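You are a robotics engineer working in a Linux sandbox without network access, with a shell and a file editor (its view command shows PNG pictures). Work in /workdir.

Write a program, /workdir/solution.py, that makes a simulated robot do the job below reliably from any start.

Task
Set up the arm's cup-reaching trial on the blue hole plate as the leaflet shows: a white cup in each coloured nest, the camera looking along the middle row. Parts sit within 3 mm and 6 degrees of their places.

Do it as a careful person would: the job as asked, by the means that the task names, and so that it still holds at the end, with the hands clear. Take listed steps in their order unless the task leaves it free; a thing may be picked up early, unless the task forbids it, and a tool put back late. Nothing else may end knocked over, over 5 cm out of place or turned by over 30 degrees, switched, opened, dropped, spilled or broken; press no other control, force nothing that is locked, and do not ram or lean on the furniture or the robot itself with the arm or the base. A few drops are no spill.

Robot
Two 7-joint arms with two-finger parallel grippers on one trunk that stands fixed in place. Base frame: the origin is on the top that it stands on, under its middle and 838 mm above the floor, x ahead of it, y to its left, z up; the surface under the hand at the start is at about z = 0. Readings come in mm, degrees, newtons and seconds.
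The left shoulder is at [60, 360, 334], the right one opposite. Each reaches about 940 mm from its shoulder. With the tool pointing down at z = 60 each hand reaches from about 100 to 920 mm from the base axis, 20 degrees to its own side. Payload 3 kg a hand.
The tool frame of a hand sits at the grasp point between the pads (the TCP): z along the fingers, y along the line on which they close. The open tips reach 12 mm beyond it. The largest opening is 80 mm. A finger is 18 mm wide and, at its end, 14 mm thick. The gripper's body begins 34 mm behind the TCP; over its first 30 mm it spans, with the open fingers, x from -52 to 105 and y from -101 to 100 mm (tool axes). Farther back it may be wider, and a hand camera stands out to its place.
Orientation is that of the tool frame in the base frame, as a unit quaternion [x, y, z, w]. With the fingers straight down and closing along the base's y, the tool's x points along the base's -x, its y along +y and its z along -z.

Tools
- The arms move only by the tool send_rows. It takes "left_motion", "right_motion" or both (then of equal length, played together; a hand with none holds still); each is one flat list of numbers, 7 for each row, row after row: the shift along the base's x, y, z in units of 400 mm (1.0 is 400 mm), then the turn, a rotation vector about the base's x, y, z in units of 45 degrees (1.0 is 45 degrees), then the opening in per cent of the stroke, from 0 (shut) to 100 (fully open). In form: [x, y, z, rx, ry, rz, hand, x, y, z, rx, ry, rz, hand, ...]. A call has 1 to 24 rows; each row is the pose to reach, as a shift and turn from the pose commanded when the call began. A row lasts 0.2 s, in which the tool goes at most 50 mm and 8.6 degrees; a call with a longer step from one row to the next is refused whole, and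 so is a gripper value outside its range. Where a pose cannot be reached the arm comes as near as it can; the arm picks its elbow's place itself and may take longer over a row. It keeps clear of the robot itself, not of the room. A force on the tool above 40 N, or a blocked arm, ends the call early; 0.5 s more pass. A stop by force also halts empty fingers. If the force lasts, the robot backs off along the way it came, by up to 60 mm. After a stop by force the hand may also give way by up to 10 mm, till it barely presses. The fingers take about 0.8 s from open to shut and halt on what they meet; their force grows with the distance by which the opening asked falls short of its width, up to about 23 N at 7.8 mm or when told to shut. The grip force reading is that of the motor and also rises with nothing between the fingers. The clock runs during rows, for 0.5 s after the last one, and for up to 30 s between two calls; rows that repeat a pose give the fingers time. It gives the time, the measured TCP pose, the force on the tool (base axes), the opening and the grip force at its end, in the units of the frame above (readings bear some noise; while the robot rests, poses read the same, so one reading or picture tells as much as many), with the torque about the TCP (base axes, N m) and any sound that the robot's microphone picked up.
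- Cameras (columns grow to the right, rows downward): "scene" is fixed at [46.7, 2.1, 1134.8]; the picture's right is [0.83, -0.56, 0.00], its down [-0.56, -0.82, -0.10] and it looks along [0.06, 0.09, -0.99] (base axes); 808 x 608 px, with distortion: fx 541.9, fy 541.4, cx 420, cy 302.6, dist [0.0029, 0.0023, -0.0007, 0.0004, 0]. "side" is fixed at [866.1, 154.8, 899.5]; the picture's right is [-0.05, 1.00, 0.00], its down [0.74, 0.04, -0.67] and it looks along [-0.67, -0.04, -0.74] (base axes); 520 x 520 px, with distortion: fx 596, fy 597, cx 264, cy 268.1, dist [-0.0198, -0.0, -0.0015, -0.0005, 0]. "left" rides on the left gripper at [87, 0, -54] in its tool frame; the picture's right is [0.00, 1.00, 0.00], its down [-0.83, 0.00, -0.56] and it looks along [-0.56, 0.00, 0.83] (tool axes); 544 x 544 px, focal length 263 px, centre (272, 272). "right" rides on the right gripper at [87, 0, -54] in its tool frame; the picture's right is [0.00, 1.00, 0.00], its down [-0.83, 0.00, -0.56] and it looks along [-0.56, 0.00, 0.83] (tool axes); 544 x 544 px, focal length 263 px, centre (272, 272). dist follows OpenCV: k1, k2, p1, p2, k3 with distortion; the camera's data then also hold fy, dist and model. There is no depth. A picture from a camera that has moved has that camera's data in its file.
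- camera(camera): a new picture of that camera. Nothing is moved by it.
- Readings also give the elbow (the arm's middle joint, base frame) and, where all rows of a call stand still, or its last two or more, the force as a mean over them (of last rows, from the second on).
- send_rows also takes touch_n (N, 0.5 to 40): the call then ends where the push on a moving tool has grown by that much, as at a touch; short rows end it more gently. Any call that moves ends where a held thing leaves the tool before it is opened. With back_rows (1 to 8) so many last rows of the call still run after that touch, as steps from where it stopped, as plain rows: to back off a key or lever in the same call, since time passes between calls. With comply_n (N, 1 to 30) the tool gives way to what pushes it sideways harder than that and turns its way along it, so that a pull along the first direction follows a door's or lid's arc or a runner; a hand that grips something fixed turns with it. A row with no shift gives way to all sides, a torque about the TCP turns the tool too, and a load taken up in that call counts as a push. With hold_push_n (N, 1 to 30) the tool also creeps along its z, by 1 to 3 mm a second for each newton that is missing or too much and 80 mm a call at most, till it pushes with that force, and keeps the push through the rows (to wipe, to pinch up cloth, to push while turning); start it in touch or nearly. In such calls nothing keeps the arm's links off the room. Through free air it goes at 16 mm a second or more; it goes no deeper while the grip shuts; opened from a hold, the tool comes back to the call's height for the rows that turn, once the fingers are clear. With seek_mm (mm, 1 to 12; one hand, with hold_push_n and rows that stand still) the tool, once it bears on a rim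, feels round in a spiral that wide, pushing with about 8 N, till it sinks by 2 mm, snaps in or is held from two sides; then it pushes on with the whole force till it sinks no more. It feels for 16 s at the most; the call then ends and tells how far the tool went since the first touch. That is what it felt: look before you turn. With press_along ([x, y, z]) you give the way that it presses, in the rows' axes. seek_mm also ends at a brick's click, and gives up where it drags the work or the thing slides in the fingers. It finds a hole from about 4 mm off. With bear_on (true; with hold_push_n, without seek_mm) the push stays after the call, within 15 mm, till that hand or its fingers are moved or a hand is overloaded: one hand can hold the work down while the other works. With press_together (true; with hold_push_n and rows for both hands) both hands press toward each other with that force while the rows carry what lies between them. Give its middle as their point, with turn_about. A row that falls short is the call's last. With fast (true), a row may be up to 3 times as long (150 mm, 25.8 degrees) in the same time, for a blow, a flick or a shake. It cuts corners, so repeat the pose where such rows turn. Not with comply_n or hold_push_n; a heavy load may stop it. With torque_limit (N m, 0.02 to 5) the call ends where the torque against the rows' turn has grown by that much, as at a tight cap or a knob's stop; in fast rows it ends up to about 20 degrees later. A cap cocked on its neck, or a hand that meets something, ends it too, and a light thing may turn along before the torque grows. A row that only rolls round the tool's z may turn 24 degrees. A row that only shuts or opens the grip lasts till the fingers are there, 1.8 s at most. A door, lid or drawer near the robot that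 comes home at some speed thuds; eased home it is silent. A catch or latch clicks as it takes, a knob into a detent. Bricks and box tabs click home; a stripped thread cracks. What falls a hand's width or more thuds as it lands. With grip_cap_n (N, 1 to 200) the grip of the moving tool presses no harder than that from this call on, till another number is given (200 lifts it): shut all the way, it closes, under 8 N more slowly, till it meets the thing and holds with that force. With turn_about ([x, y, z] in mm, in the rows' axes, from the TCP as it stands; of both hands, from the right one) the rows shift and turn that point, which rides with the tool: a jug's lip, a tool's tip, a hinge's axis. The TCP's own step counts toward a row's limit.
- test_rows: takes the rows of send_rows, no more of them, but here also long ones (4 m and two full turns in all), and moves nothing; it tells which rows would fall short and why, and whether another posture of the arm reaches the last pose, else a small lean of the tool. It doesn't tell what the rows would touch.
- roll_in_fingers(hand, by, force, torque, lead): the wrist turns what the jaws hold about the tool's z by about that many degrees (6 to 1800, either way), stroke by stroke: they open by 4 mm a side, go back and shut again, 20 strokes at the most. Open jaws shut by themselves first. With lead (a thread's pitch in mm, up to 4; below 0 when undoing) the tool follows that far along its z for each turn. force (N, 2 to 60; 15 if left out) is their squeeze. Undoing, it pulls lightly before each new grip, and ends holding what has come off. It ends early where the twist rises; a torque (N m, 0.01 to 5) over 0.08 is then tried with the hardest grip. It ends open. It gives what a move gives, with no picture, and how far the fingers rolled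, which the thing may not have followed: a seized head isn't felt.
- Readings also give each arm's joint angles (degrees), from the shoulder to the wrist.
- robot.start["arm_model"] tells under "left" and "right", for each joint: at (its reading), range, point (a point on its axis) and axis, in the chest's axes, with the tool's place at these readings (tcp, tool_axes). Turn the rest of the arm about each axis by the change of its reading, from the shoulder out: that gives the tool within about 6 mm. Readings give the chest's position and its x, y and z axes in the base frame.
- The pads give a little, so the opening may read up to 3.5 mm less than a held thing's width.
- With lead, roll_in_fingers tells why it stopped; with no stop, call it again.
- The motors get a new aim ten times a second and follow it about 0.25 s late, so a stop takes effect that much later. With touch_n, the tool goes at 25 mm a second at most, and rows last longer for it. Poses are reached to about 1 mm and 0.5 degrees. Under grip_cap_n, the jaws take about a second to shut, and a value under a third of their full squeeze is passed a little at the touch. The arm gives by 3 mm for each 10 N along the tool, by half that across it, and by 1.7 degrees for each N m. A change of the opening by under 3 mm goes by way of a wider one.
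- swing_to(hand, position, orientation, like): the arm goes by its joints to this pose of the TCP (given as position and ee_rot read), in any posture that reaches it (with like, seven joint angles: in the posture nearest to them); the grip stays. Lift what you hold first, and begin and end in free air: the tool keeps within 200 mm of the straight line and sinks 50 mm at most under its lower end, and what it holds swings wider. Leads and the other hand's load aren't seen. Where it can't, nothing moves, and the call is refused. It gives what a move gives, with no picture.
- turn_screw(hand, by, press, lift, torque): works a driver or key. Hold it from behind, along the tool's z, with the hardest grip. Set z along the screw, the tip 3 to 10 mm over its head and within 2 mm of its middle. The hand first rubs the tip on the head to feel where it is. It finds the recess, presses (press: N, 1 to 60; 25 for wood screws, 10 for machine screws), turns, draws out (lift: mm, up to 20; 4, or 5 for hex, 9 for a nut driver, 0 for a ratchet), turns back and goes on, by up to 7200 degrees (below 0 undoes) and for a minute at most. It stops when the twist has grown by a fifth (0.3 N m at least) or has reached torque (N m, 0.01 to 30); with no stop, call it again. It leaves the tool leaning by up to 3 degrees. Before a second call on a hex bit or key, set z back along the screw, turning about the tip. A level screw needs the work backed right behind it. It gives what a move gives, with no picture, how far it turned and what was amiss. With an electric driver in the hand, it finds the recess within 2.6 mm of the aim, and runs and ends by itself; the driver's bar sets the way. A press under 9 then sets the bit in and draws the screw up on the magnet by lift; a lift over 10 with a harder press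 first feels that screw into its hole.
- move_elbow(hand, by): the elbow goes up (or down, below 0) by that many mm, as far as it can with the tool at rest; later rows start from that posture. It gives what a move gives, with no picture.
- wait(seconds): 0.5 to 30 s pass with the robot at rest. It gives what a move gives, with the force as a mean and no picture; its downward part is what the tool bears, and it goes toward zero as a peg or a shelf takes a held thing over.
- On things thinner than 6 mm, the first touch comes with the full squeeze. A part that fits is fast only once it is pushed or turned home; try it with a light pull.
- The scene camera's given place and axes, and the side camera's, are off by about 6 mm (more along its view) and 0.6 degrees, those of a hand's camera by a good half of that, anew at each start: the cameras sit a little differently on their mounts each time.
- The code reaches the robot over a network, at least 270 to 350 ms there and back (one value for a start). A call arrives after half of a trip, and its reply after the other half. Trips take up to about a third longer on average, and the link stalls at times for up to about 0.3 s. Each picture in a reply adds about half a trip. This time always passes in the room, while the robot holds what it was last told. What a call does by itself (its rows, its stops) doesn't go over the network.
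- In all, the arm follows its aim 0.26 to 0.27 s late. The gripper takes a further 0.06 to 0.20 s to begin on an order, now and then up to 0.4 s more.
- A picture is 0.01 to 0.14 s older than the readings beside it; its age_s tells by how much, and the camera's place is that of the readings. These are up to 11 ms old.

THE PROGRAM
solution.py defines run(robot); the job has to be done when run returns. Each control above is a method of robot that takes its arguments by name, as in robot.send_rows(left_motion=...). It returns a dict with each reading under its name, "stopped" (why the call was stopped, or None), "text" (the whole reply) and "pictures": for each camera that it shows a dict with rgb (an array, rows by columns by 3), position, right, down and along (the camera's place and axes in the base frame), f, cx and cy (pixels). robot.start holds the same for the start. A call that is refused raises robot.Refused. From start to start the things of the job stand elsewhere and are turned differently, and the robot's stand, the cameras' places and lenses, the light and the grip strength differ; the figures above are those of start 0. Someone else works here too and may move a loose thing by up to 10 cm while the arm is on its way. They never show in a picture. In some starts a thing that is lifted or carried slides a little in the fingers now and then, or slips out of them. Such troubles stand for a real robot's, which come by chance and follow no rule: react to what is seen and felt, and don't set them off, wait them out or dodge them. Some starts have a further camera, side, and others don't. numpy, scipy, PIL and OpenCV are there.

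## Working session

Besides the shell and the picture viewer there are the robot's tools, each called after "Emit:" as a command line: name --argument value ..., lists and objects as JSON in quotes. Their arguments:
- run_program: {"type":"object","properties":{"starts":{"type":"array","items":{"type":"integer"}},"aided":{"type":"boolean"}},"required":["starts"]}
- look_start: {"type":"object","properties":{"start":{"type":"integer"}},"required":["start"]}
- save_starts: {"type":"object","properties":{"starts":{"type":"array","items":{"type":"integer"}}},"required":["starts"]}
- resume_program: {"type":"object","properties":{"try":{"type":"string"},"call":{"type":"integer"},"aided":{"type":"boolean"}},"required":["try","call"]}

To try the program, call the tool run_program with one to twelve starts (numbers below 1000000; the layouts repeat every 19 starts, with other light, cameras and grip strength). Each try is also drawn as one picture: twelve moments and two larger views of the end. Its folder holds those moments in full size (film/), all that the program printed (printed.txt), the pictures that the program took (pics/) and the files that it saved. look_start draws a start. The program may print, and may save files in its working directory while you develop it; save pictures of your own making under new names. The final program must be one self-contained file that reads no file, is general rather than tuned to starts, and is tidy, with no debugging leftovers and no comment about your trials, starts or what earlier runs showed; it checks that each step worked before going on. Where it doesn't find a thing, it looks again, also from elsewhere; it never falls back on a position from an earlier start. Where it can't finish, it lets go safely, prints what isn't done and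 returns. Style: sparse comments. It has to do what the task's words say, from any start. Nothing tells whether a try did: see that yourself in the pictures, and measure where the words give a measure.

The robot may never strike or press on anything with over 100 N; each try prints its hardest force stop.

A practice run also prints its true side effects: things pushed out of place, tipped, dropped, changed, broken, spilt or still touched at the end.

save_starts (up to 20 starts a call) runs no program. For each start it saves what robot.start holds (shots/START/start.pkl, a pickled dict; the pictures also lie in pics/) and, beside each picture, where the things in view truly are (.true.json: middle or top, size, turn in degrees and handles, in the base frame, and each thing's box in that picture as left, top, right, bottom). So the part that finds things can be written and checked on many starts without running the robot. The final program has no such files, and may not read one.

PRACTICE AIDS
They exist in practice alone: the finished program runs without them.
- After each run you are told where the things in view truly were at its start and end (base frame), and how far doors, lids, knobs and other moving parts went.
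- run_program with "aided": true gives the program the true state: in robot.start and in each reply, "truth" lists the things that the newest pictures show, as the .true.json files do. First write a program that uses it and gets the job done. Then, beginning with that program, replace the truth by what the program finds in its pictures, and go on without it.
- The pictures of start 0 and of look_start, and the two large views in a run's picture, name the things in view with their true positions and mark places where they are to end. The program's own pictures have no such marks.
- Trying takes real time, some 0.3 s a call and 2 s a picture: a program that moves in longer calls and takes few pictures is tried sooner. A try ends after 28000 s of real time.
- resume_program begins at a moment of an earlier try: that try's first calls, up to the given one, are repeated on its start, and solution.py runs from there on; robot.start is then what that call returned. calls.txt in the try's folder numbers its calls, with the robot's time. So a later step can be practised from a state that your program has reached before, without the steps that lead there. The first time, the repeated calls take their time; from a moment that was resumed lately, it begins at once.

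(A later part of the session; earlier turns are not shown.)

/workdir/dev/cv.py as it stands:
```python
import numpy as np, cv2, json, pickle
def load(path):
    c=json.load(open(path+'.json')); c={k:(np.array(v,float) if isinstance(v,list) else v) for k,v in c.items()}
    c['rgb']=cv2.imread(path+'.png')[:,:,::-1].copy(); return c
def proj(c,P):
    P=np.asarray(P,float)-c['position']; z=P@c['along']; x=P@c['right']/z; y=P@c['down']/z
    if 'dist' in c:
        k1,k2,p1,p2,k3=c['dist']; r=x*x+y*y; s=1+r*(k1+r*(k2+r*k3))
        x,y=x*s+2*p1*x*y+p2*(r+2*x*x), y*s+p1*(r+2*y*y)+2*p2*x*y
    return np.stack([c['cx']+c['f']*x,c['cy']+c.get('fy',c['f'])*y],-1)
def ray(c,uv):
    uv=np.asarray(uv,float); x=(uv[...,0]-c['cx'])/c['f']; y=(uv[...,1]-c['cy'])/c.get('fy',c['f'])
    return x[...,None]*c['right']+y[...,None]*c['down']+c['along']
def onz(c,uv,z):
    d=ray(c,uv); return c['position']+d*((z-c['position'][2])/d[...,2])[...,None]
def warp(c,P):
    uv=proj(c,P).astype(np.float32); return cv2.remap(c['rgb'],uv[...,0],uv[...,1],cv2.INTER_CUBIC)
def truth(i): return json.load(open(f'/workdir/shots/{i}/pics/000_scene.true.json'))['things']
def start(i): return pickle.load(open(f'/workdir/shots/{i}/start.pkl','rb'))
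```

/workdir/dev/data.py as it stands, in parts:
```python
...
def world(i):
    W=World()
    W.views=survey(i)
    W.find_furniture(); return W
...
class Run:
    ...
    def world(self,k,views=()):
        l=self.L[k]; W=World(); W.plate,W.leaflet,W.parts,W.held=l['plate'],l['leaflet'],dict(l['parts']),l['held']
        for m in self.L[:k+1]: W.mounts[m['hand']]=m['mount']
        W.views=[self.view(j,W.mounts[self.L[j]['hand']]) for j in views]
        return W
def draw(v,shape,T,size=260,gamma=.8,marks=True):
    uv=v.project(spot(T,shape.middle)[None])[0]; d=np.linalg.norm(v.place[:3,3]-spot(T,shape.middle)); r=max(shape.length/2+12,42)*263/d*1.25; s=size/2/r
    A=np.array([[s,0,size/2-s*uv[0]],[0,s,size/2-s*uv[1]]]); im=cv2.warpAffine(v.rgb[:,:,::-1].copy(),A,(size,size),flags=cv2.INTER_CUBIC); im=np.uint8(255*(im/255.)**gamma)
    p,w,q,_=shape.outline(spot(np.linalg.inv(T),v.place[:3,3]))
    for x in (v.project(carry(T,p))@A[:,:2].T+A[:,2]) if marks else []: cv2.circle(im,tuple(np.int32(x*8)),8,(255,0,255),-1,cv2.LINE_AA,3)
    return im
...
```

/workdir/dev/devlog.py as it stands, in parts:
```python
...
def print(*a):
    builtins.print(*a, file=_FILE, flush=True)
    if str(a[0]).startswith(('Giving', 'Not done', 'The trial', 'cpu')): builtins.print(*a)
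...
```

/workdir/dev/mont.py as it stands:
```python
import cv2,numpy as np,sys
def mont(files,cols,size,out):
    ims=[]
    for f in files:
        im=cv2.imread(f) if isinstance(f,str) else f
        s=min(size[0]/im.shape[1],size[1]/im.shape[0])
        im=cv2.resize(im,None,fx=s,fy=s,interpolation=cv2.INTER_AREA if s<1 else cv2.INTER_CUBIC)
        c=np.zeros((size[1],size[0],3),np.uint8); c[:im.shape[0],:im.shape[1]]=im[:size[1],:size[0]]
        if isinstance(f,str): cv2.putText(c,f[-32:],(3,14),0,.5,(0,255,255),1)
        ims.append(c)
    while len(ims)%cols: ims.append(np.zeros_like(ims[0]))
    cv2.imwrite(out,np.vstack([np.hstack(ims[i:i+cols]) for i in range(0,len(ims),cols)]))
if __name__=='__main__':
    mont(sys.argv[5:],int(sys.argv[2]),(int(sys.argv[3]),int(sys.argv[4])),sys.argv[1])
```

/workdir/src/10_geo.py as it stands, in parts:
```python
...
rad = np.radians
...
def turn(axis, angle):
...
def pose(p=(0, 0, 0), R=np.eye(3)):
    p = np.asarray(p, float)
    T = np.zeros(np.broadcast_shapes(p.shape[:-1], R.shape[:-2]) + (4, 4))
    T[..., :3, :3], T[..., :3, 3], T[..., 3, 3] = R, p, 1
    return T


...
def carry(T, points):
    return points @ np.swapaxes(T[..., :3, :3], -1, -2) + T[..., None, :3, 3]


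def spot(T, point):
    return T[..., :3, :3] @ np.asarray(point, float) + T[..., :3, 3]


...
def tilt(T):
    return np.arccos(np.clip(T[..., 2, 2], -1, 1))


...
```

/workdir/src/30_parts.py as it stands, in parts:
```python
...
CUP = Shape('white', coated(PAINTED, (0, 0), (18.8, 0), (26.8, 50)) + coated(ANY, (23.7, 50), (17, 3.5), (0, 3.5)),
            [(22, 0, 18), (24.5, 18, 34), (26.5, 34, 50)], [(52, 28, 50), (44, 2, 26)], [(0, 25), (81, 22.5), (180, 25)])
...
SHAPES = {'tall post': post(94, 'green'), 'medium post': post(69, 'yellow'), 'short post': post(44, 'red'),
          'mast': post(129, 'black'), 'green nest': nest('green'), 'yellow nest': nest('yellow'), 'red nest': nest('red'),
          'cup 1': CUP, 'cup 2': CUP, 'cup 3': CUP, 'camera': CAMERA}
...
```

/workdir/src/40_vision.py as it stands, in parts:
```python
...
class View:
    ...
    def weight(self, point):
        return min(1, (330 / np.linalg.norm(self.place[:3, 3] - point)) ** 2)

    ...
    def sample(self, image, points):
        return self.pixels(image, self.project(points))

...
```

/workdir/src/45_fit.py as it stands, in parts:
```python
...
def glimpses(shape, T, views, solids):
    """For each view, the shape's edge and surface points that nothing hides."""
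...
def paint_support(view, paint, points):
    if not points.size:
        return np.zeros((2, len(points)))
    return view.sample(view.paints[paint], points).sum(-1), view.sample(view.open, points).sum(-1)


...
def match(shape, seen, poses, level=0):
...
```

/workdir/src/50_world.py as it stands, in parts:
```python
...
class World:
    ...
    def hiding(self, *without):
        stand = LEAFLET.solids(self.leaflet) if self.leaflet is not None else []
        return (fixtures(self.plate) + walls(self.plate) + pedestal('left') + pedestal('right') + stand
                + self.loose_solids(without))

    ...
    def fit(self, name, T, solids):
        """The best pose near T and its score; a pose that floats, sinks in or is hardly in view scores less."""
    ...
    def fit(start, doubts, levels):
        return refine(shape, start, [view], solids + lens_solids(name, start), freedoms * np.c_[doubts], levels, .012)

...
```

Emit:
run_program --starts '[12,13,14,15,17,18]' --aided true

```text
start 12: the program ran to its end; ended at 1380 s after 571 calls; force stops 0; side effects: none; picture: runs/017_start12/film.png
truly, at the start (base frame, mm): short post middle [223.0, -250.0, 22.0], turned -136.0 degrees; red cup nest middle [199.0, -17.0, 15.0], turned -158.0 degrees; white trial cup middle [383.0, 347.0, 25.0], turned 108.0 degrees; medium post middle [70.0, 48.0, 35.0], turned 31.0 degrees; yellow cup nest middle [95.0, 196.0, 15.0], turned -68.0 degrees; white trial cup middle [152.0, 78.0, 25.0], turned 133.0 degrees; tall post middle [439.0, -123.0, 47.0], turned -87.0 degrees; green cup nest middle [266.0, 167.0, 14.0], turned 26.0 degrees; white trial cup middle [504.0, 272.0, 25.0], turned 139.0 degrees; camera mast middle [415.0,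 -215.0, 69.0], turned -90.0 degrees; white trial camera middle [277.0, 314.0, 39.0], turned -5.0 degrees; leaflet middle [597.0, -30.0, 133.0], turned -85.0 degrees; camera lead middle [802.0, 521.0, 19.0]; cell camera head middle [877.0, 431.0, 123.0], turned to 0.0 degrees (shut -90.0, open 90.0); cell camera lens middle [898.0, 406.0, 132.0], turned to -0.1 degrees (shut -15.0, open 60.0); cell camera middle [876.0, 452.0, 87.0], turned -90.0 degrees
truly, at the end (base frame, mm): short post middle [255.0, -45.0, 26.0], turned -121.0 degrees; red cup nest middle [255.0, -45.0, 49.0], turned -160.0 degrees; white trial cup middle [366.0, -100.0, 129.0], turned -19.0 degrees; medium post middle [365.0, 10.0, 39.0], turned 1.0 degrees; yellow cup nest middle [365.0, 10.0, 74.0], turned -129.0 degrees; white trial cup middle [256.0, -44.0, 79.0], turned -79.0 degrees; tall post middle [365.0, -100.0, 51.0], turned -42.0 degrees; green cup nest middle [365.0, -100.0, 99.0], turned 4.0 degrees; white trial cup middle [366.0, 10.0, 104.0], turned -101.0 degrees; camera mast middle [310.0, 120.0, 69.0], turned -15.0 degrees; white trial camera middle [310.0, 117.0, 158.0], turned 0.0 degrees
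truly, parts that move: cell camera head turns from -90 (shut) to 90 (open) degrees: 0 at the start, 0 to 0 on the way, 0 at the end; cell camera lens turns from -15 (shut) to 60 (open) degrees: -0.1 at the start, -0.1 to -0.1 on the way, -0.1 at the end; tester lid clamp turns from 0 (shut) to 90 (open) degrees: 90 at the start, 90 to 90 on the way, 90 at the end; tester lid turns from 0 (shut) to 100 (open) degrees: -0 at the start, -0 to -0 on the way, -0 at the end; sprung pin bed slides from 0 (shut) to 1 (open) mm: -0 at the start, -0 to -0 on the way, -0 at the end
The trial is set up.
cpu 537

start 13: the program ran to its end; ended at 1523 s after 634 calls; force stops 0; side effects: none; picture: runs/017_start13/film.png
truly, at the start (base frame, mm): short post middle [164.0, -265.0, 22.0], turned 15.0 degrees; red cup nest middle [311.0, 199.0, 14.0], turned 104.0 degrees; white trial cup middle [229.0, 347.0, 25.0], turned 69.0 degrees; medium post middle [445.0, 75.0, 35.0], turned 21.0 degrees; yellow cup nest middle [161.0, 52.0, 15.0], turned -52.0 degrees; white trial cup middle [110.0, 229.0, 25.0], turned 169.0 degrees; tall post middle [177.0, -19.0, 13.0], turned -97.0 degrees; green cup nest middle [155.0, -124.0, 15.0], turned 27.0 degrees; white trial cup middle [470.0, 329.0, 25.0], turned 165.0 degrees; camera mast middle [415.0, -215.0, 69.0], turned -90.0 degrees; white trial camera middle [421.0, 139.0, 39.0], turned 164.0 degrees; leaflet middle [585.0, -42.0, 133.0], turned -89.0 degrees
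truly, at the end (base frame, mm): short post middle [255.0, -45.0, 26.0], turned 74.0 degrees; red cup nest middle [256.0, -45.0, 49.0], turned 12.0 degrees; white trial cup middle [365.0, -101.0, 129.0], turned -81.0 degrees; medium post middle [365.0, 10.0, 39.0], turned 35.0 degrees; yellow cup nest middle [365.0, 10.0, 74.0], turned -10.0 degrees; white trial cup middle [255.0, -45.0, 79.0], turned 53.0 degrees; tall post middle [365.0, -100.0, 51.0], turned -34.0 degrees; green cup nest middle [366.0, -101.0, 99.0], turned 176.0 degrees; white trial cup middle [365.0, 10.0, 104.0], turned 90.0 degrees; camera mast middle [310.0, 120.0, 69.0], turned -75.0 degrees; white trial camera middle [310.0, 117.0, 158.0], turned 0.0 degrees
truly, parts that move: tester lid clamp turns from 0 (shut) to 90 (open) degrees: 90 at the start, 90 to 90 on the way, 90 at the end; cell camera head turns from -90 (shut) to 90 (open) degrees: 0 at the start, 0 to 0 on the way, 0 at the end; cell camera lens turns from -15 (shut) to 60 (open) degrees: -0.1 at the start, -0.1 to -0.1 on the way, -0.1 at the end; tester lid turns from 0 (shut) to 100 (open) degrees: -0 at the start, -0 to -0 on the way, -0 at the end; sprung pin bed slides from 0 (shut) to 1 (open) mm: -0 at the start, -0 to -0 on the way, -0 at the end
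The trial is set up.
cpu 761

start 14: the program ran to its end; ended at 1313 s after 480 calls; force stops 0; side effects: none; picture: runs/017_start14/film.png
truly, at the start (base frame, mm): short post middle [441.0, 61.0, 22.0], turned 174.0 degrees; red cup nest middle [425.0, -62.0, 15.0], turned 34.0 degrees; white trial cup middle [418.0, 356.0, 25.0], turned 94.0 degrees; medium post middle [187.0, -33.0, 35.0], turned -177.0 degrees; yellow cup nest middle [263.0, 305.0, 15.0], turned -112.0 degrees; white trial cup middle [332.0, 388.0, 25.0], turned -179.0 degrees; tall post middle [449.0, -327.0, 47.0], turned -143.0 degrees; green cup nest middle [132.0, -131.0, 15.0], turned -156.0 degrees; white trial cup middle [48.0, 205.0, 25.0], turned -9.0 degrees; camera mast middle [415.0, -215.0, 69.0], turned -90.0 degrees; white trial camera middle [263.0, 168.0, 39.0], turned -58.0 degrees; leaflet middle [579.0, 10.0, 133.0], turned -90.0 degrees; cell camera head middle [877.0, 431.0, 123.0], turned to 0.0 degrees (shut -90.0, open 90.0)
truly, at the end (base frame, mm): short post middle [255.0, -45.0, 26.0], turned 159.0 degrees; red cup nest middle [255.0, -45.0, 49.0], turned -41.0 degrees; white trial cup middle [367.0, 10.0, 104.0], turned 35.0 degrees; medium post middle [365.0, 10.0, 39.0], turned -163.0 degrees; yellow cup nest middle [366.0, 10.0, 74.0], turned -112.0 degrees; white trial cup middle [367.0, -101.0, 129.0], turned -134.0 degrees; tall post middle [365.0, -100.0, 51.0], turned -98.0 degrees; green cup nest middle [366.0, -100.0, 99.0], turned -132.0 degrees; white trial cup middle [255.0, -44.0, 79.0], turned 119.0 degrees; camera mast middle [310.0, 120.0, 69.0], turned -136.0 degrees; white trial camera middle [310.0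, 117.0, 158.0], turned 0.0 degrees
truly, parts that move: cell camera head turns from -90 (shut) to 90 (open) degrees: 0 at the start, 0 to 0 on the way, 0 at the end; tester lid clamp turns from 0 (shut) to 90 (open) degrees: 90 at the start, 90 to 90 on the way, 90 at the end; tester lid turns from 0 (shut) to 100 (open) degrees: -0 at the start, -0 to -0 on the way, -0 at the end; sprung pin bed slides from 0 (shut) to 1 (open) mm: -0 at the start, -0 to -0 on the way, -0 at the end
The trial is set up.
cpu 471

start 15: the program ran to its end; ended at 1120 s after 491 calls; force stops 0; side effects: none; picture: runs/017_start15/film.png
truly, at the start (base frame, mm): short post middle [236.0, -269.0, 22.0], turned 74.0 degrees; red cup nest middle [160.0, -21.0, 15.0], turned 171.0 degrees; white trial cup middle [254.0, 321.0, 25.0], turned -80.0 degrees; medium post middle [75.0, -41.0, 35.0], turned -62.0 degrees; yellow cup nest middle [419.0, 279.0, 14.0], turned -168.0 degrees; white trial cup middle [425.0, 72.0, 25.0], turned 94.0 degrees; tall post middle [448.0, -106.0, 47.0], turned 81.0 degrees; green cup nest middle [254.0, 189.0, 15.0], turned -7.0 degrees; white trial cup middle [103.0, 95.0, 25.0], turned 118.0 degrees; camera mast middle [415.0, -215.0, 69.0], turned -90.0 degrees; white trial camera middle [171.0, 78.0, 24.0], turned 90.0 degrees; leaflet middle [606.0, -25.0, 133.0], turned -85.0 degrees; cell camera head middle [877.0, 431.0, 123.0], turned to 0.0 degrees (shut -90.0, open 90.0); camera lead middle [802.0, 521.0, 19.0]; cell camera lens middle [898.0, 405.0, 132.0], turned to -0.1 degrees (shut -15.0, open 60.0); cell camera middle [876.0, 451.0, 87.0], turned -90.0 degrees
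truly, at the end (base frame, mm): short post middle [255.0, -45.0, 26.0], turned 44.0 degrees; red cup nest middle [255.0, -45.0, 49.0], turned 48.0 degrees; white trial cup middle [254.0, 321.0, 25.0], turned -80.0 degrees; medium post middle [365.0, 10.0, 39.0], turned -61.0 degrees; yellow cup nest middle [365.0, 10.0, 74.0], turned -3.0 degrees; white trial cup middle [255.0, -44.0, 79.0], turned -25.0 degrees; tall post middle [365.0, -100.0, 51.0], turned 126.0 degrees; green cup nest middle [365.0, -101.0, 99.0], turned 172.0 degrees; white trial cup middle [334.0, -75.0, 40.0], turned 157.0 degrees; camera mast middle [310.0, 120.0, 69.0], turned 159.0 degrees; white trial camera middle [310.0, 117.0, 158.0], turned 3.0 degrees
truly, parts that move: cell camera head turns from -90 (shut) to 90 (open) degrees: 0 at the start, 0 to 0 on the way, 0 at the end; cell camera lens turns from -15 (shut) to 60 (open) degrees: -0.1 at the start, -0.1 to -0.1 on the way, -0.1 at the end; tester lid clamp turns from 0 (shut) to 90 (open) degrees: 90 at the start, 90 to 90 on the way, 90 at the end
Giving up: too many moves went wrong.
Not done: cup, cup
cpu 295

start 17: the program ran to its end; ended at 476 s after 169 calls; force stops 0; side effects: none; picture: runs/017_start17/film.png
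truly, at the start (base frame, mm): short post middle [116.0, -60.0, 22.0], turned 61.0 degrees; red cup nest middle [413.0, 312.0, 15.0], turned -129.0 degrees; white trial cup middle [272.0, 317.0, 25.0], turned -38.0 degrees; medium post middle [443.0, -155.0, 35.0], turned -67.0 degrees; yellow cup nest middle [387.0, 399.0, 15.0], turned 156.0 degrees; white trial cup middle [117.0, 43.0, 25.0], turned 178.0 degrees; tall post middle [356.0, -159.0, 47.0], turned -15.0 degrees; green cup nest middle [418.0, 35.0, 14.0], turned 164.0 degrees; white trial cup middle [503.0, 313.0, 25.0], turned 150.0 degrees; camera mast middle [415.0, -215.0, 69.0], turned -90.0 degrees; white trial camera middle [418.0, 159.0, 24.0], turned 175.0 degrees; leaflet middle [618.0, -44.0, 133.0], turned -98.0 degrees
truly, at the end (base frame, mm): short post middle [116.0, -60.0, 22.0], turned 61.0 degrees; red cup nest middle [413.0, 312.0, 15.0], turned -129.0 degrees; white trial cup middle [272.0, 317.0, 25.0], turned -38.0 degrees; medium post middle [411.0, -9.0, 13.0], turned 169.0 degrees; yellow cup nest middle [387.0, 399.0, 15.0], turned 156.0 degrees; white trial cup middle [117.0, 43.0, 25.0], turned 178.0 degrees; tall post middle [415.0, 235.0, 51.0], turned 29.0 degrees; green cup nest middle [528.0, 197.0, 14.0], turned 29.0 degrees; white trial cup middle [503.0, 313.0, 25.0], turned 150.0 degrees; camera mast middle [415.0, -215.0, 69.0], turned -90.0 degrees; white trial camera middle [335.0, 187.0, 21.0], turned 108.0 degrees
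truly, parts that move: tester lid clamp turns from 0 (shut) to 90 (open) degrees: 90 at the start, 90 to 90 on the way, 90 at the end
Giving up: I find no way to grasp the medium post.
Not done: tall post, medium post, short post, mast, red nest, yellow nest, green nest, camera, cup, cup, cup
cpu 297

start 18: the program ran to its end; ended at 636 s after 225 calls; force stops 0; side effects: none; picture: runs/017_start18/film.png
truly, at the start (base frame, mm): short post middle [165.0, -211.0, 22.0], turned -98.0 degrees; red cup nest middle [412.0, 96.0, 14.0], turned -88.0 degrees; white trial cup middle [127.0, 202.0, 25.0], turned 77.0 degrees; medium post middle [100.0, 16.0, 35.0], turned 178.0 degrees; yellow cup nest middle [207.0, 185.0, 14.0], turned -90.0 degrees; white trial cup middle [177.0, 421.0, 25.0], turned -18.0 degrees; tall post middle [414.0, -114.0, 47.0], turned -66.0 degrees; green cup nest middle [429.0, 197.0, 15.0], turned 74.0 degrees; white trial cup middle [463.0, 445.0, 25.0], turned 72.0 degrees; camera mast middle [415.0, -165.0, 69.0], turned -90.0 degrees; white trial camera middle [299.0, 360.0, 39.0], turned -96.0 degrees; leaflet middle [616.0, -18.0, 133.0], turned -99.0 degrees; cell camera head middle [877.0, 481.0, 123.0], turned to 0.0 degrees (shut -90.0, open 90.0); camera lead middle [802.0, 571.0, 19.0]
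truly, at the end (base frame, mm): short post middle [310.0, 115.0, 26.0], turned -121.0 degrees; red cup nest middle [415.0, 286.0, 19.0], turned -79.0 degrees; white trial cup middle [127.0, 202.0, 25.0], turned 77.0 degrees; medium post middle [120.0, -66.0, 13.0], turned 154.0 degrees; yellow cup nest middle [207.0, 185.0, 14.0], turned -90.0 degrees; white trial cup middle [177.0, 421.0, 25.0], turned -18.0 degrees; tall post middle [365.0, -50.0, 51.0], turned -111.0 degrees; green cup nest middle [401.0, 231.0, 14.0], turned 90.0 degrees; white trial cup middle [463.0, 445.0, 25.0], turned 72.0 degrees; camera mast middle [415.0, -165.0, 69.0], turned -90.0 degrees; white trial camera middle [299.0, 360.0, 39.0], turned -96.0 degrees
truly, parts that move: cell camera head turns from -90 (shut) to 90 (open) degrees: 0 at the start, 0 to 0 on the way, 0 at the end
Giving up: I find no way to grasp the medium post.
Not done: medium post, short post, mast, red nest, yellow nest, green nest, camera, cup, cup, cup
cpu 379
```

```bash
cd /workdir/dev
cat > s2.sh <<'E'
#!/bin/bash
# very short account: moves and troubles
for d in /workdir/runs/$1; do echo "== $(basename $d)"; python3 - $d <<'PY'
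import sys,re
out='';pic=0
for l in open(sys.argv[1]+'/log.txt'):
    l=l.rstrip()
    if l.startswith('   picture'): pic=int(l.split()[1])
    if l.startswith('MOVE'):
        m=re.match(r'MOVE (.*) (left|right) (\S+) to \[(.*?)\] (\d+) hold \[.*\] (\S+)',l); out+=f" | {m[1].replace(' ','')[:9]} {m[2][0]}{m[3]}>{','.join(x.rstrip('.') for x in m[4].split())} p{float(m[6]):.0f}"
    elif 'lowered' in l:
        z=float(l.split()[-1].strip('[]') or l.split()[-2]); out+=f' L{z}' if abs(z)>2.5 else ''
    elif 'lens check' in l: out+=' lens'+l.strip(' ]').split()[-1]
    elif 'seek' in l: out+=' SEEK'
    elif l.startswith('found') and out: out+=' {'+re.sub(r'\s+',' ',re.sub(r'\.\d\b|\.(?=[ \]])','',l[6:]))+f' #{pic}}}'
    elif l.startswith(('dropped','cpu')): pass
    elif not l.startswith((' ','found','again')): out+='\n  ! '+l[:90]+f' #{pic}'
o=[]
for x in out.split('\n'):
    if not o or x!=o[-1]: o.append(x)
print('\n'.join(o))
PY
done
E
chmod +x s2.sh; ./s2.sh '017*' | cut -c1-420
```

```text
== 017_start12
 | tallpost l1.0>366,-100,4 p0 | mediumpos r4.5>366,10,4 p20 | shortpost l2.3>256,-45,4 p0 | mast l1.2>310,120,4 p0 | rednest l1.4>256,-45,34 p10 | yellownes r2.5>365,10,59 p10
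  ! DROP yellow nest from [237. 138. 175.] #24 {yellow nest 0.67 [198 147 14] 36 #33} | yellownes r5.8>365,10,59 p30 | greennest r4.8>366,-100,84 p30
  ! DROP green nest from [266. 163. 153.] #37 {green nest 0.58 [259 222 33] 178 #46} | greennest r7.0>311,-289,26 p150 L-4.6 | greennest r4.7>366,-100,84 p50 | camera r2.3>311,120,119 p20
  ! DROP camera from [308. 195. 148.] #62 {camera 0.54 [304 177 31] 56 #71} | camera r5.0>311,120,119 p60 lens-74.49 | camera r1.1>311,120,119 p0 lens0.01 | cup3 r0.9>256,-45,54 p10 | cup1 r1.5>366,10,79 p0
  ! DROP cup 1 from [504. 273.  99.] #83 {cup 1 0.58 [504 273 25 ] 0 #92} | cup1 l1.0>366,10,79 p0 | cup2 l1.0>366,-100,104 p10
  ! DROP cup 2 from [412. -18. 154.] #96 {cup 2 0.52 [414 49 23 ] 83 #105} | cup1 r1.0>146,145,0 p0 | yellownes r1.4>206,-215,4 p0 | mediumpos r0.9>206,-215,4 p0 | cup2 r5.1>421,340,19 p100 | mediumpos r1.3>366,10,4 p0 | yellownes r1.4>366,10,59 p0 | cup1 r0.8>366,10,79 p10 | cup2 l3.9>366,-100,104 p50
  ! The trial is set up. #138
== 017_start13
 | tallpost l2.9>278,-50,31 p90
  ! DROP tall post from [266. -35.  88.] #9 {tall post 0.54 [305 -65 31] 90 #18} | tallpost r5.8>365,-100,4 p50 | mediumpos r1.1>365,10,4 p10 | shortpost l3.1>255,-45,4 p20
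  ! the short post did not come up #25 | mast l1.4>310,120,4 p0
  ! not where expected: medium post #30 {medium post 0.33 [365 9 38] 0 #39} | rednest r4.0>255,-45,34 p40 | yellownes r1.5>365,10,59 p10
  ! DROP yellow nest from [161.  50.  72.] #43 {yellow nest 0.62 [163 64 14] 34 #52} | yellownes r2.7>365,10,59 p10 | greennest r2.0>365,-100,84 p20 | camera r2.4>310,120,119 p0
  ! DROP camera from [346. 129. 146.] #59 {camera 0 [446 11 22] 94 #68} | yellownes l1.7>205,-215,4 p10 | camera l6.0>332,-365,24 p80 | yellownes l1.5>365,10,59 p0 | yellownes l1.4>205,-215,4 p10 | mediumpos l0.6>275,235,4 p0 | camera l4.8>332,-365,29 p70 | mediumpos l0.7>365,10,4 p0 | yellownes l1.5>365,10,59 p0 | yellownes l1.4>205,-215,4 p10 SEEK
  ! the hand met something as it left the yellow nest #94 | greennest r1.5>275,235,4 p10 | camera r3.8>332,-365,24 p80 | yellownes r2.0>365,10,59 p20 | greennest r1.6>365,-100,84 p0 | camera r5.7>310,120,119 p60 lens-3.5 | camera l2.3>310,120,119 p0 lens0.49 | cup3 r2.9>255,-45,54 p20
  ! DROP cup 3 from [240.  82. 241.] #124 {cup 3 0.61 [338 -68 43 ] 0 #133} | cup3 l3.7>255,-45,54 p10 | cup1 l1.0>365,10,79 p10 | cup2 l9.7>365,-100,104 p10
  ! REFUSED [  68.   17.  -75.  162. -146.  -28.  -40.] [ 57.  10. -33. 147. -73.   4. -22.] #140
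  ! the left arm refused a move: it found no way there; nothing moved #140
  ! REFUSED [  77.   15.  -84.  162. -151.  -30.  -34.] [102.  15. -77. 141. -84.   3.  32.] #140
  ! the left arm refused a move: it found no way there; nothing moved #140
  ! REFUSED [  74.   14.  -44.  118.  -80.  -18. -112.] [  52.   15.    5.  117.   -2.   58. - #140
  ! the left arm refused a move: it found no way there; nothing moved #140
  ! REFUSED [  74.   14.  -44.  118.  -80.  -18. -112.] [ 45.   8.  11. 132.   8.  32. -41.] #140
  ! the left arm refused a move: it found no way there; nothing moved #140
  ! REFUSED [  74.   14.  -44.  118.  -80.  -18. -112.] [ 76.   8. -19. 133.  -4.  31.  31.] #140
  ! the left arm refused a move: it found no way there; nothing moved #140
  ! REFUSED [  74.   14.  -44.  118.  -80.  -18. -112.] [  47.   12.    8.  123.   10.   49. - #140
  ! the left arm refused a move: it found no way there; nothing moved #140
  ! REFUSED [  74.   14.  -44.  118.  -80.  -18. -112.] [  31.   17.   27.  117.  -12.   58. - #140
  ! the left arm refused a move: it found no way there; nothing moved #140
  ! REFUSED [  74.   14.  -44.  118.  -80.  -18. -112.] [ 46.   9.   9. 129.  12.  38. -75.] #140
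  ! the left arm refused a move: it found no way there; nothing moved #140
  ! REFUSED [  74.   14.  -44.  118.  -80.  -18. -112.] [  47.   14.    8.  119.    6.   55. - #140
  ! the left arm refused a move: it found no way there; nothing moved #140
  ! The trial is set up. #151
== 017_start14
 | tallpost r1.1>365,-100,4 p0 | mediumpos r0.8>365,10,4 p0 | shortpost r1.1>255,-45,4 p0 | mast r1.2>310,120,4 p10
  ! DROP mast from [320. 109.  68.] #45 {mast 0.36 [320 108 82] 0 #54} {camera 0.25 [ 38 201 31] 64 #81} | mast r1.4>310,120,4 p0
  ! not where expected: cup 3 #82 {cup 3 0.37 [ 42 208 27] 11 #91} {camera 0 [266 170 38] 0 #91} | mast l1.0>310,120,4 p0 | rednest l1.6>255,-45,34 p10 | yellownes r2.7>365,10,59 p10 | greennest l2.3>365,-100,84 p10
  ! DROP green nest from [ 178. -135.   75.] #101 {green nest 0 [ 177 -154 14] 34 #110} | greennest l2.6>365,-100,84 p30 | camera r3.2>310,120,119 p30 lens-0.51 | cup3 r1.6>255,-45,54 p10
  ! not where expected: cup 3 #118 {cup 3 0.33 [ 42 206 27] 11 #127} | cup3 l3.5>255,-45,54 p40
  ! DROP cup 3 from [ 99.  61. 145.] #128 {cup 3 0.53 [150 112 22] 82 #137} | cup3 r6.0>255,-45,54 p70 L3.3 | cup1 r1.5>365,10,79 p10 | cup2 r1.7>365,-100,104 p10
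  ! The trial is set up. #155
== 017_start15
 | tallpost l0.9>365,-100,4 p0 | mediumpos l4.1>365,10,4 p20
  ! not where expected: medium post #12 {medium post 0 [ 75 -41 34] 0 #21} | mediumpos l5.1>365,10,4 p20
  ! DROP medium post from [210. -29.  64.] #22 {medium post 0.51 [209 -29 34] 0 #31} | mediumpos r0.9>365,10,4 p10 | shortpost l2.4>255,-45,4 p10 | mast l1.3>310,120,4 p0
  ! DROP mast from [368.   8. 103.] #38 {mast 0.58 [312 68 30] 90 #47} {medium post 0.33 [364 9 38] 0 #47} | mast r7.4>310,120,4 p60 SEEK L13.1 | mast r1.6>310,120,4 p10 SEEK | rednest r1.3>255,-45,34 p0
  ! DROP red nest from [202. -27.  74.] #55 {red nest 0.66 [199 -6 14] 36 #64} | rednest r6.3>255,-45,34 p40 | yellownes r2.3>365,10,59 p30 | greennest r1.7>365,-100,84 p0 | camera l7.5>310,120,119 p80 lens19.01 | camera r1.8>310,120,119 p0
  ! DROP camera from [310. 120. 178.] #78 {camera 0.57 [310 120 157] 0 #87} | camera l1.6>310,120,119 p0 lens-0.99 | cup1 l1.6>255,-45,54 p10
  ! DROP cup 1 from [427.  70. 109.] #92 {cup 1 0.58 [427 69 25 ] 0 #101} | cup3 r1.4>255,-45,54 p20
  ! DROP cup 3 from [122.  85.  67.] #102 {cup 3 0 [ 80 140 22] 83 #111} | cup1 l1.1>255,-45,54 p10 | cup3 r8.7>365,10,79 p60
  ! no clear way for the right arm #114 | cup3 l10.9>285,-275,19 p90
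  ! REFUSED [  96.    6.  -58.  136. -116.  -25.   33.] [ 64.  41.   7.  98. -21.  40.  85.] #115
  ! the left arm refused a move: it found no way there; nothing moved #115
  ! REFUSED [ 102.    2.  -62.  131. -134.  -26.   53.] [ 64.  41.   7.  98. -21.  40.  85.] #115
  ! the left arm refused a move: it found no way there; nothing moved #115
  ! REFUSED [ 102.    2.  -62.  131. -134.  -26.   53.] [ 64.  41.   7.  98. -21.  40.  85.] #115
  ! the left arm refused a move: it found no way there; nothing moved #115
  ! REFUSED [ 102.    2.  -62.  131. -134.  -26.   53.] [ 64.  41.   7.  98. -21.  40.  85.] #115
  ! the left arm refused a move: it found no way there; nothing moved #115
  ! REFUSED [ 102.    2.  -62.  131. -134.  -26.   53.] [ 64.  41.   7.  98. -21.  40.  85.] #115
  ! the left arm refused a move: it found no way there; nothing moved #115
  ! REFUSED [ 102.    2.  -62.  131. -134.  -26.   53.] [ 64.  41.   7.  98. -21.  40.  85.] #115
  ! the left arm refused a move: it found no way there; nothing moved #115
  ! REFUSED [ 102.    2.  -62.  131. -134.  -26.   53.] [ 64.  41.   7.  98. -21.  40.  85.] #115
  ! the left arm refused a move: it found no way there; nothing moved #115
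  ! REFUSED [ 102.    2.  -62.  131. -134.  -26.   53.] [ 64.  41.   7.  98. -21.  40.  85.] #115
  ! the left arm refused a move: it found no way there; nothing moved #115
  ! REFUSED [ 102.    2.  -62.  131. -134.  -26.   53.] [ 64.  41.   7.  98. -21.  40.  85.] #115
  ! the left arm refused a move: it found no way there; nothing moved #115
  ! REFUSED [ 102.    2.  -62.  131. -134.  -26.   53.] [ 64.  41.   7.  98. -21.  40.  85.] #115
  ! the left arm refused a move: it found no way there; nothing moved #115
  ! REFUSED [ 102.    2.  -62.  131. -134.  -26.   53.] [ 64.  41.   7.  98. -21.  40.  85.] #115
  ! the left arm refused a move: it found no way there; nothing moved #115
  ! REFUSED [ 102.    2.  -62.  131. -134.  -26.   53.] [ 64.  41.   7.  98. -21.  40.  85.] #115
  ! the left arm refused a move: it found no way there; nothing moved #115
  ! REFUSED [ 102.    2.  -62.  131. -134.  -26.   53.] [ 64.  41.   7.  98. -21.  40.  85.] #115
  ! the left arm refused a move: it found no way there; nothing moved #115
  ! REFUSED [ 102.    2.  -62.  131. -134.  -26.   53.] [ 64.  41.   7.  98. -21.  40.  85.] #115
  ! the left arm refused a move: it found no way there; nothing moved #115
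  ! REFUSED [ 102.    2.  -62.  131. -134.  -26.   53.] [ 64.  41.   7.  98. -21.  40.  85.] #115
  ! the left arm refused a move: it found no way there; nothing moved #115
  ! REFUSED [ 102.    2.  -62.  131. -134.  -26.   53.] [ 64.  41.   7.  98. -21.  40.  85.] #115
  ! the left arm refused a move: it found no way there; nothing moved #115
  ! REFUSED [ 102.    2.  -62.  131. -134.  -26.   53.] [ 64.  41.   7.  98. -21.  40.  85.] #115
  ! the left arm refused a move: it found no way there; nothing moved #115
  ! REFUSED [ 102.    2.  -62.  131. -134.  -26.   53.] [ 64.  41.   7.  98. -21.  40.  85.] #115
  ! the left arm refused a move: it found no way there; nothing moved #115
  ! REFUSED [ 102.    2.  -62.  131. -134.  -26.   53.] [ 64.  41.   7.  98. -21.  40.  85.] #115
  ! the left arm refused a move: it found no way there; nothing moved #115
  ! REFUSED [ 102.    2.  -62.  131. -134.  -26.   53.] [ 64.  41.   7.  98. -21.  40.  85.] #115
  ! the left arm refused a move: it found no way there; nothing moved #115
  ! REFUSED [ 102.    2.  -62.  131. -134.  -26.   53.] [ 64.  41.   7.  98. -21.  40.  85.] #115
  ! the left arm refused a move: it found no way there; nothing moved #115
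  ! REFUSED [ 102.    2.  -62.  131. -134.  -26.   53.] [ 64.  41.   7.  98. -21.  40.  85.] #115
  ! the left arm refused a move: it found no way there; nothing moved #115
  ! REFUSED [ 102.    2.  -62.  131. -134.  -26.   53.] [ 64.  41.   7.  98. -21.  40.  85.] #115
  ! the left arm refused a move: it found no way there; nothing moved #115
  ! REFUSED [ 102.    2.  -62.  131. -134.  -26.   53.] [ 64.  41.   7.  98. -21.  40.  85.] #115
  ! the left arm refused a move: it found no way there; nothing moved #115
  ! REFUSED [ 102.    2.  -62.  131. -134.  -26.   53.] [ 64.  41.   7.  98. -21.  40.  85.] #115
  ! the left arm refused a move: it found no way there; nothing moved #115
  ! REFUSED [ 102.    2.  -62.  131. -134.  -26.   53.] [ 64.  41.   7.  98. -21.  40.  85.] #115
  ! the left arm refused a move: it found no way there; nothing moved #115
  ! REFUSED [ 102.    2.  -62.  131. -134.  -26.   53.] [ 64.  41.   7.  98. -21.  40.  85.] #115
  ! the left arm refused a move: it found no way there; nothing moved #115
  ! REFUSED [ 102.    2.  -62.  131. -134.  -26.   53.] [ 64.  41.   7.  98. -21.  40.  85.] #115
  ! the left arm refused a move: it found no way there; nothing moved #115
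  ! REFUSED [ 102.    2.  -62.  131. -134.  -26.   53.] [ 64.  41.   7.  98. -21.  40.  85.] #115
  ! the left arm refused a move: it found no way there; nothing moved #115
  ! REFUSED [ 102.    2.  -62.  131. -134.  -26.   53.] [ 64.  41.   7.  98. -21.  40.  85.] #115
  ! the left arm refused a move: it found no way there; nothing moved #115
  ! REFUSED [ 102.    2.  -62.  131. -134.  -26.   53.] [ 64.  41.   7.  98. -21.  40.  85.] #115
  ! the left arm refused a move: it found no way there; nothing moved #115
  ! REFUSED [ 102.    2.  -62.  131. -134.  -26.   53.] [ 64.  41.   7.  98. -21.  40.  85.] #115
  ! the left arm refused a move: it found no way there; nothing moved #115
  ! REFUSED [ 102.    2.  -62.  131. -134.  -26.   53.] [ 64.  41.   7.  98. -21.  40.  85.] #115
  ! the left arm refused a move: it found no way there; nothing moved #115
  ! REFUSED [ 102.    2.  -62.  131. -134.  -26.   53.] [ 64.  41.   7.  98. -21.  40.  85.] #115
  ! the left arm refused a move: it found no way there; nothing moved #115
  ! REFUSED [ 102.    2.  -62.  131. -134.  -26.   53.] [ 64.  41.   7.  98. -21.  40.  85.] #115
  ! the left arm refused a move: it found no way there; nothing moved #115
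  ! REFUSED [ 102.    2.  -62.  131. -134.  -26.   53.] [ 64.  41.   7.  98. -21.  40.  85.] #115
  ! the left arm refused a move: it found no way there; nothing moved #115
  ! REFUSED [ 102.    2.  -62.  131. -134.  -26.   53.] [ 64.  41.   7.  98. -21.  40.  85.] #115
  ! the left arm refused a move: it found no way there; nothing moved #115
  ! REFUSED [ 102.    2.  -62.  131. -134.  -26.   53.] [ 64.  41.   7.  98. -21.  40.  85.] #115
  ! the left arm refused a move: it found no way there; nothing moved #115
  ! REFUSED [ 102.    2.  -62.  131. -134.  -26.   53.] [ 64.  41.   7.  98. -21.  40.  85.] #115
  ! the left arm refused a move: it found no way there; nothing moved #115
  ! REFUSED [ 102.    2.  -62.  131. -134.  -26.   53.] [ 64.  41.   7.  98. -21.  40.  85.] #115
  ! the left arm refused a move: it found no way there; nothing moved #115
  ! REFUSED [ 102.    2.  -62.  131. -134.  -26.   53.] [ 64.  41.   7.  98. -21.  40.  85.] #115
  ! the left arm refused a move: it found no way there; nothing moved #115
  ! REFUSED [ 102.    2.  -62.  131. -134.  -26.   53.] [ 64.  41.   7.  98. -21.  40.  85.] #115
  ! the left arm refused a move: it found no way there; nothing moved #115
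  ! REFUSED [ 102.    2.  -62.  131. -134.  -26.   53.] [ 64.  41.   7.  98. -21.  40.  85.] #115
  ! the left arm refused a move: it found no way there; nothing moved #115
  ! REFUSED [ 102.    2.  -62.  131. -134.  -26.   53.] [ 64.  41.   7.  98. -21.  40.  85.] #115
  ! the left arm refused a move: it found no way there; nothing moved #115
  ! REFUSED [ 102.    2.  -62.  131. -134.  -26.   53.] [ 64.  41.   7.  98. -21.  40.  85.] #115
  ! the left arm refused a move: it found no way there; nothing moved #115
  ! REFUSED [ 102.    2.  -62.  131. -134.  -26.   53.] [ 64.  41.   7.  98. -21.  40.  85.] #115
  ! the left arm refused a move: it found no way there; nothing moved #115
  ! REFUSED [ 102.    2.  -62.  131. -134.  -26.   53.] [ 64.  41.   7.  98. -21.  40.  85.] #115
  ! the left arm refused a move: it found no way there; nothing moved #115
  ! REFUSED [ 102.    2.  -62.  131. -134.  -26.   53.] [ 64.  41.   7.  98. -21.  40.  85.] #115
  ! the left arm refused a move: it found no way there; nothing moved #115
  ! REFUSED [ 102.    2.  -62.  131. -134.  -26.   53.] [ 64.  41.   7.  98. -21.  40.  85.] #115
  ! the left arm refused a move: it found no way there; nothing moved #115
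  ! REFUSED [ 102.    2.  -62.  131. -134.  -26.   53.] [ 64.  41.   7.  98. -21.  40.  85.] #115
  ! the left arm refused a move: it found no way there; nothing moved #115
  ! REFUSED [ 102.    2.  -62.  131. -134.  -26.   53.] [ 64.  41.   7.  98. -21.  40.  85.] #115
  ! the left arm refused a move: it found no way there; nothing moved #115
  ! Giving up: too many moves went wrong. #115
  ! Not done: cup, cup #115
  ! REFUSED [ 102.    2.  -62.  131. -134.  -26.   53.] [ 122.   18.  -50.  154. -144.  -26.   #115
== 017_start17
 | tallpost l0.9>365,-100,4 p0 | mediumpos l0.8>365,10,4 p10
  ! DROP medium post from [404. -75.  66.] #12 {medium post 0.46 [410 -9 13 ] 90 #21} | greennest r4.5>205,-215,4 p30
  ! DROP green nest from [402.  85.  74.] #22 {green nest 0 [528 197 15 ] 35 #31} | camera l2.7>272,-365,24 p80
  ! the camera did not come up #32 {camera 0 [407 173 22] 92 #41} | camera r8.3>205,-215,4 p60
  ! DROP camera from [383. 214.  54.] #42 {camera 0.58 [334 189 22] 92 #51} | tallpost l0.9>205,-215,4 p0
  ! Giving up: I find no way to grasp the medium post. #54
  ! Not done: tall post, medium post, short post, mast, red nest, yellow nest, green nest, cam #54
== 017_start18
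 | tallpost l1.2>365,-49,4 p10 | mediumpos l3.3>364,61,4 p30
  ! DROP medium post from [154.   4.  63.] #12 {medium post 0.39 [119 -65 13] 89 #21} | rednest r2.0>275,-164,4 p20 | greennest r1.6>275,-164,4 p10
  ! DROP green nest from [385. 226.  58.] #25 {green nest 0.59 [400 231 14] 35 #34} | shortpost l1.5>275,-164,4 p10 | shortpost l0.7>275,-164,4 p0 | shortpost l0.7>275,-164,4 p0 | shortpost l0.7>275,-164,4 p0
  ! DROP short post from [ 205. -164.   64.] #44 {short post 0.36 [ 198 -172 32] 34 #62} | shortpost l2.5>275,-164,4 p40 | shortpost l1.2>275,-164,4 p0
  ! Giving up: I find no way to grasp the medium post. #68
  ! Not done: medium post, short post, mast, red nest, yellow nest, green nest, camera, cup, c #68
```

```bash
cd /workdir/dev; export OMP_NUM_THREADS=1 OPENBLAS_NUM_THREADS=1
sed -i "s/if not o or x!=o\[-1\]: o.append(x)/if x not in o[-4:]: o.append(x)/" s2.sh
grep -n "^found\|^again cup\|^again camera" ../runs/017_start14/log.txt | head -40 | cut -c1-120
python3 - <<'E'
from data import *
R=Run('017_start14'); W=R.world(8,range(9)); T=pose((48,205,0))
ims=[draw(v,CUP,T,200) for v in W.views if v.sample(v.open,carry(T,CUP.balls[:,:3])).mean()>.15]
print([(k,round(v.weight(T[:3,3]),2)) for k,v in enumerate(W.views) if v.sample(v.open,carry(T,CUP.balls[:,:3])).mean()>.15])
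print(W.fit('cup 3',T,W.hiding('cup 3'))[1])
seen=glimpses(CUP,T,W.views,W.hiding('cup 3'))
for s in seen: print(W.views.index(s[0]),round(s[1],2),len(s[2]),len(s[4]),match(CUP,[(s[0],1,*s[2:])],T[None]).round(2),np.round(paint_support(s[0],'white',carry(T[None],s[4])),1).ravel())
cv2.imwrite('m1.png',np.hstack(ims))
E
```

```text
23:found tall post 0.64 [ 448.7 -327.6   47. ] 0.0
24:found medium post 0.49 [186.8 -32.3  34.5] 0.0
25:found short post 0.64 [441.4  60.4  22. ] 0.0
26:found mast 0.74 [ 414.8 -215.3   68.5] 0.0
27:found green nest 0.66 [ 131.4 -131.4   14.5] 0.0
28:found yellow nest 0.68 [264.  305.8  14.5] 0.0
29:found red nest 0.7 [425.2 -62.1  14.5] 0.0
30:found cup 1 0.6 [419.1 356.8  25. ] 0.0
31:found cup 2 0.58 [332.8 388.8  25. ] 0.0
32:found cup 3 0.41 [267.8 170.1  43.7] 176.0
54:again cup 3 0.37 [-2.4 -0.5  0.2] [-2.  8. -0.]
55:again cup 2 0.55 [-0.1  0.   0. ] [ 0. -0.  0.]
56:again cup 1 0.6 [-0.1  0.1  0. ] [ 0. -0.  0.]
83:again cup 3 0.36 [-0.2  0.1 -0.2] [ 0.  0. -0.]
84:again cup 2 0.55 [-0.2  0.1  0. ] [-0.  0. -0.]
85:again cup 1 0.61 [-0.1  0.2  0. ] [-0. -0.  0.]
112:again cup 3 0.37 [-0.1  0.2 -0. ] [ 0.  1. -0.]
113:again cup 2 0.6 [-0.3  0.2  0. ] [-0. -0. -0.]
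114:again cup 1 0.64 [-0.1  0.2 -0. ] [ 0. -0.  0.]
122:found camera 0.25 [ 38.5 201.8  29.6] 67.0
228:again camera 0.05 [-7.5  2.6  6.7] [-2. 20. -2.]
229:again cup 3 0.37 [ 2.   0.5 -0.1] [ 0. -8.  0.]
230:again cup 2 0.58 [-0.2  0.3 -0. ] [-0.  0. -0.]
231:again cup 1 0.61 [-0.1  0.4  0. ] [ 0. -0.  0.]
238:found mast 0.36 [320.  108.9  82.5] 0.0
258:again cup 3 0.36 [-0.2 -0.2  0. ] [-1.  0. -0.]
259:again cup 2 0.61 [-0.3  0.3  0. ] [-0. -0.  0.]
260:again cup 1 0.62 [-0.3  0.4 -0. ] [0. 0. 0.]
287:again cup 3 0.34 [-0.2 -0.2  0.1] [ 1. -0.  0.]
288:again cup 2 0.63 [-0.4  0.3 -0. ] [ 0. -0.  0.]
289:again cup 1 0.63 [-0.3  0.3  0. ] [0. 0. 0.]
316:again cup 3 0.36 [-0.1 -0.5  0.3] [ 0. -0.  0.]
317:again cup 2 0.61 [-0.3  0.3  0. ] [ 0. -0.  0.]
318:again cup 1 0.63 [-0.2  0.3 -0. ] [-0. -0. -0.]
326:found camera 0.25 [ 38.9 201.7  31.2] 64.0
357:again camera 0.04 [-6.1  0.4  3.8] [-4. 17. -1.]
358:again cup 2 0.57 [-0.3  0.2  0. ] [0. 0. 0.]
359:again cup 1 0.62 [-0.2  0.3  0. ] [-0. -0.  0.]
367:found cup 3 0.37 [ 42.8 208.3  27.3] 11.0
368:found camera 0.6 [266.2 170.3  38.6] 0.0
[(2, np.float64(0.32)), (3, np.float64(0.6)), (4, np.float64(0.37)), (5, np.float64(0.34)), (6, np.float64(0.32)), (7, np.float64(0.52)), (8, np.float64(0.65))]Traceback (most recent call last):
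  File "<stdin>", line 5, in <module>
  File "/workdir/src/50_world.py", line 79, in hiding
    return (fixtures(self.plate) + walls(self.plate) + pedestal('left') + pedestal('right') + stand
            ~~~~~~~~^^^^^^^^^^^^
  File "/workdir/src/30_parts.py", line 138, in fixtures
    return [box((-900, -900, -200), (900, 900, 0), plate), box((-80, -135, 0), (80, 135, DECK), plate),
            ~~~^^^^^^^^^^^^^^^^^^^^^^^^^^^^^^^^^^^^^^^^^^
  File "/workdir/src/10_geo.py", line 77, in box
    return T @ pose(np.add(low, high) / 2), np.subtract(high, low) / 2
           ~~^~~~~~~~~~~~~~~~~~~~~~~~~~~~~
ValueError: matmul: Input operand 0 does not have enough dimensions (has 0, gufunc core with signature (n?,k),(k,m?)->(n?,m?) requires 1)
```

View /workdir/dev/m1.png

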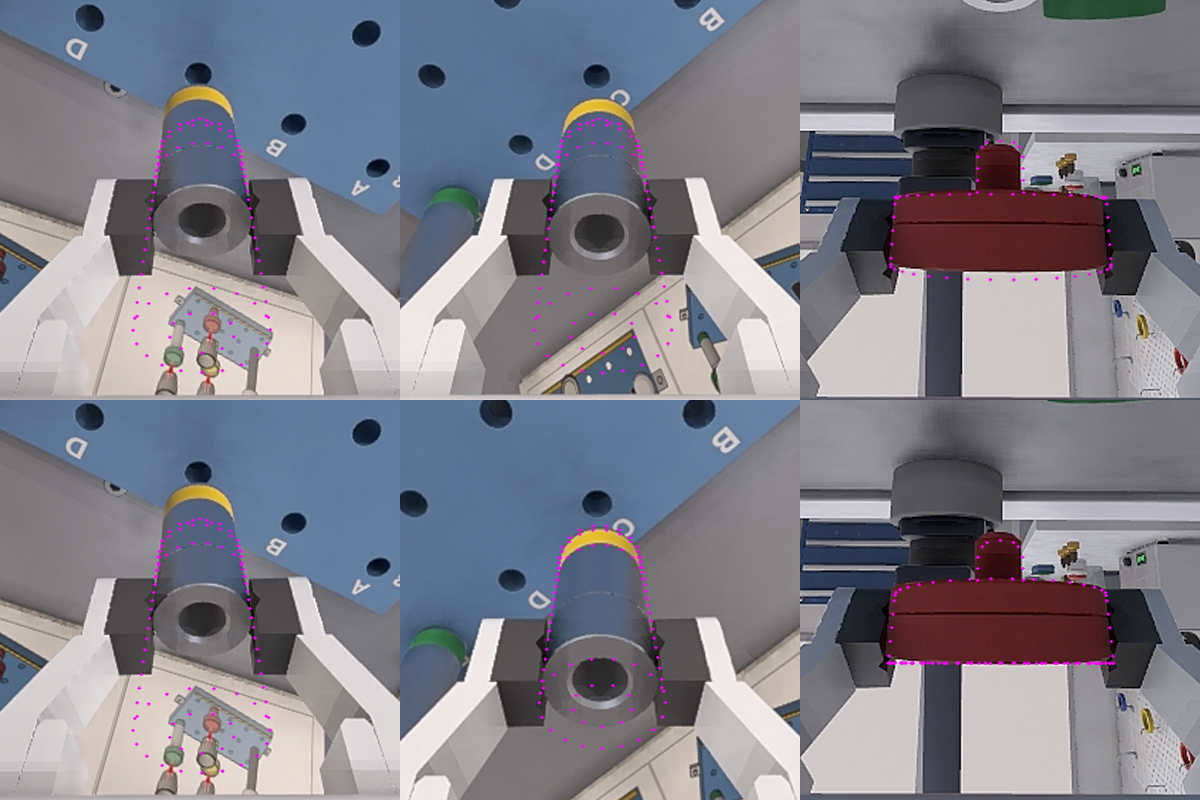

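```bash
cd /workdir/dev; export OMP_NUM_THREADS=1 OPENBLAS_NUM_THREADS=1
cat > v4.py <<'E'
"""v4.py run k0 k1 name x y z [tilt heading]: how a pose scores in each view"""
from data import *
R=Run(sys.argv[1]); k0,k1=int(sys.argv[2]),int(sys.argv[3]); n=sys.argv[4]; sh=SHAPES[n]; a=list(map(float,sys.argv[5:]))+[0,0]
W=R.world(k1+1,range(k0,k1+1)); T=pose(a[:3],turn(2,rad(a[4]))@turn(1,rad(a[3])))@pose(-sh.middle)
F,s=W.fit(n,T,W.hiding(n)); print('fit',round(s,2),spot(F,sh.middle),np.degrees(tilt(F)))
seen=glimpses(sh,T,W.views,W.hiding(n)); ims=[]
for s in seen:
    print(W.views.index(s[0])+k0,round(s[1],2),len(s[2]),len(s[4]),match(sh,[(s[0],1,*s[2:])],T[None]).round(2),'paint',np.round(paint_support(s[0],sh.paint,carry(T[None],s[4])),1).ravel(),'bare',np.round(paint_support(s[0],sh.paint,carry(T[None],s[5])),1).ravel())
    ims.append(draw(s[0],sh,T,200))
cv2.imwrite('m1.png',np.hstack(ims))
E
python3 v4.py 017_start14 0 8 "cup 3" 48 205 25
```

```text
fit 0.33 [ 43.38 206.87  29.95] 11.449084211676498
2 0.34 123 32 [0.11] paint [25.5 32. ] bare [0. 0.]
3 0.67 131 15 [0.17] paint [10.5 15. ] bare [0. 0.]
4 0.38 123 31 [0.39] paint [20.8 30.4] bare [0. 0.]
5 0.35 123 32 [0.32] paint [16.1 29.9] bare [0. 0.]
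6 0.33 123 34 [0.15] paint [17.7 27. ] bare [0. 0.]
7 0.56 128 25 [0.32] paint [15.7 25. ] bare [0. 0.]
8 0.71 132 5 [0.37] paint [5. 5.] bare [0. 0.]
```

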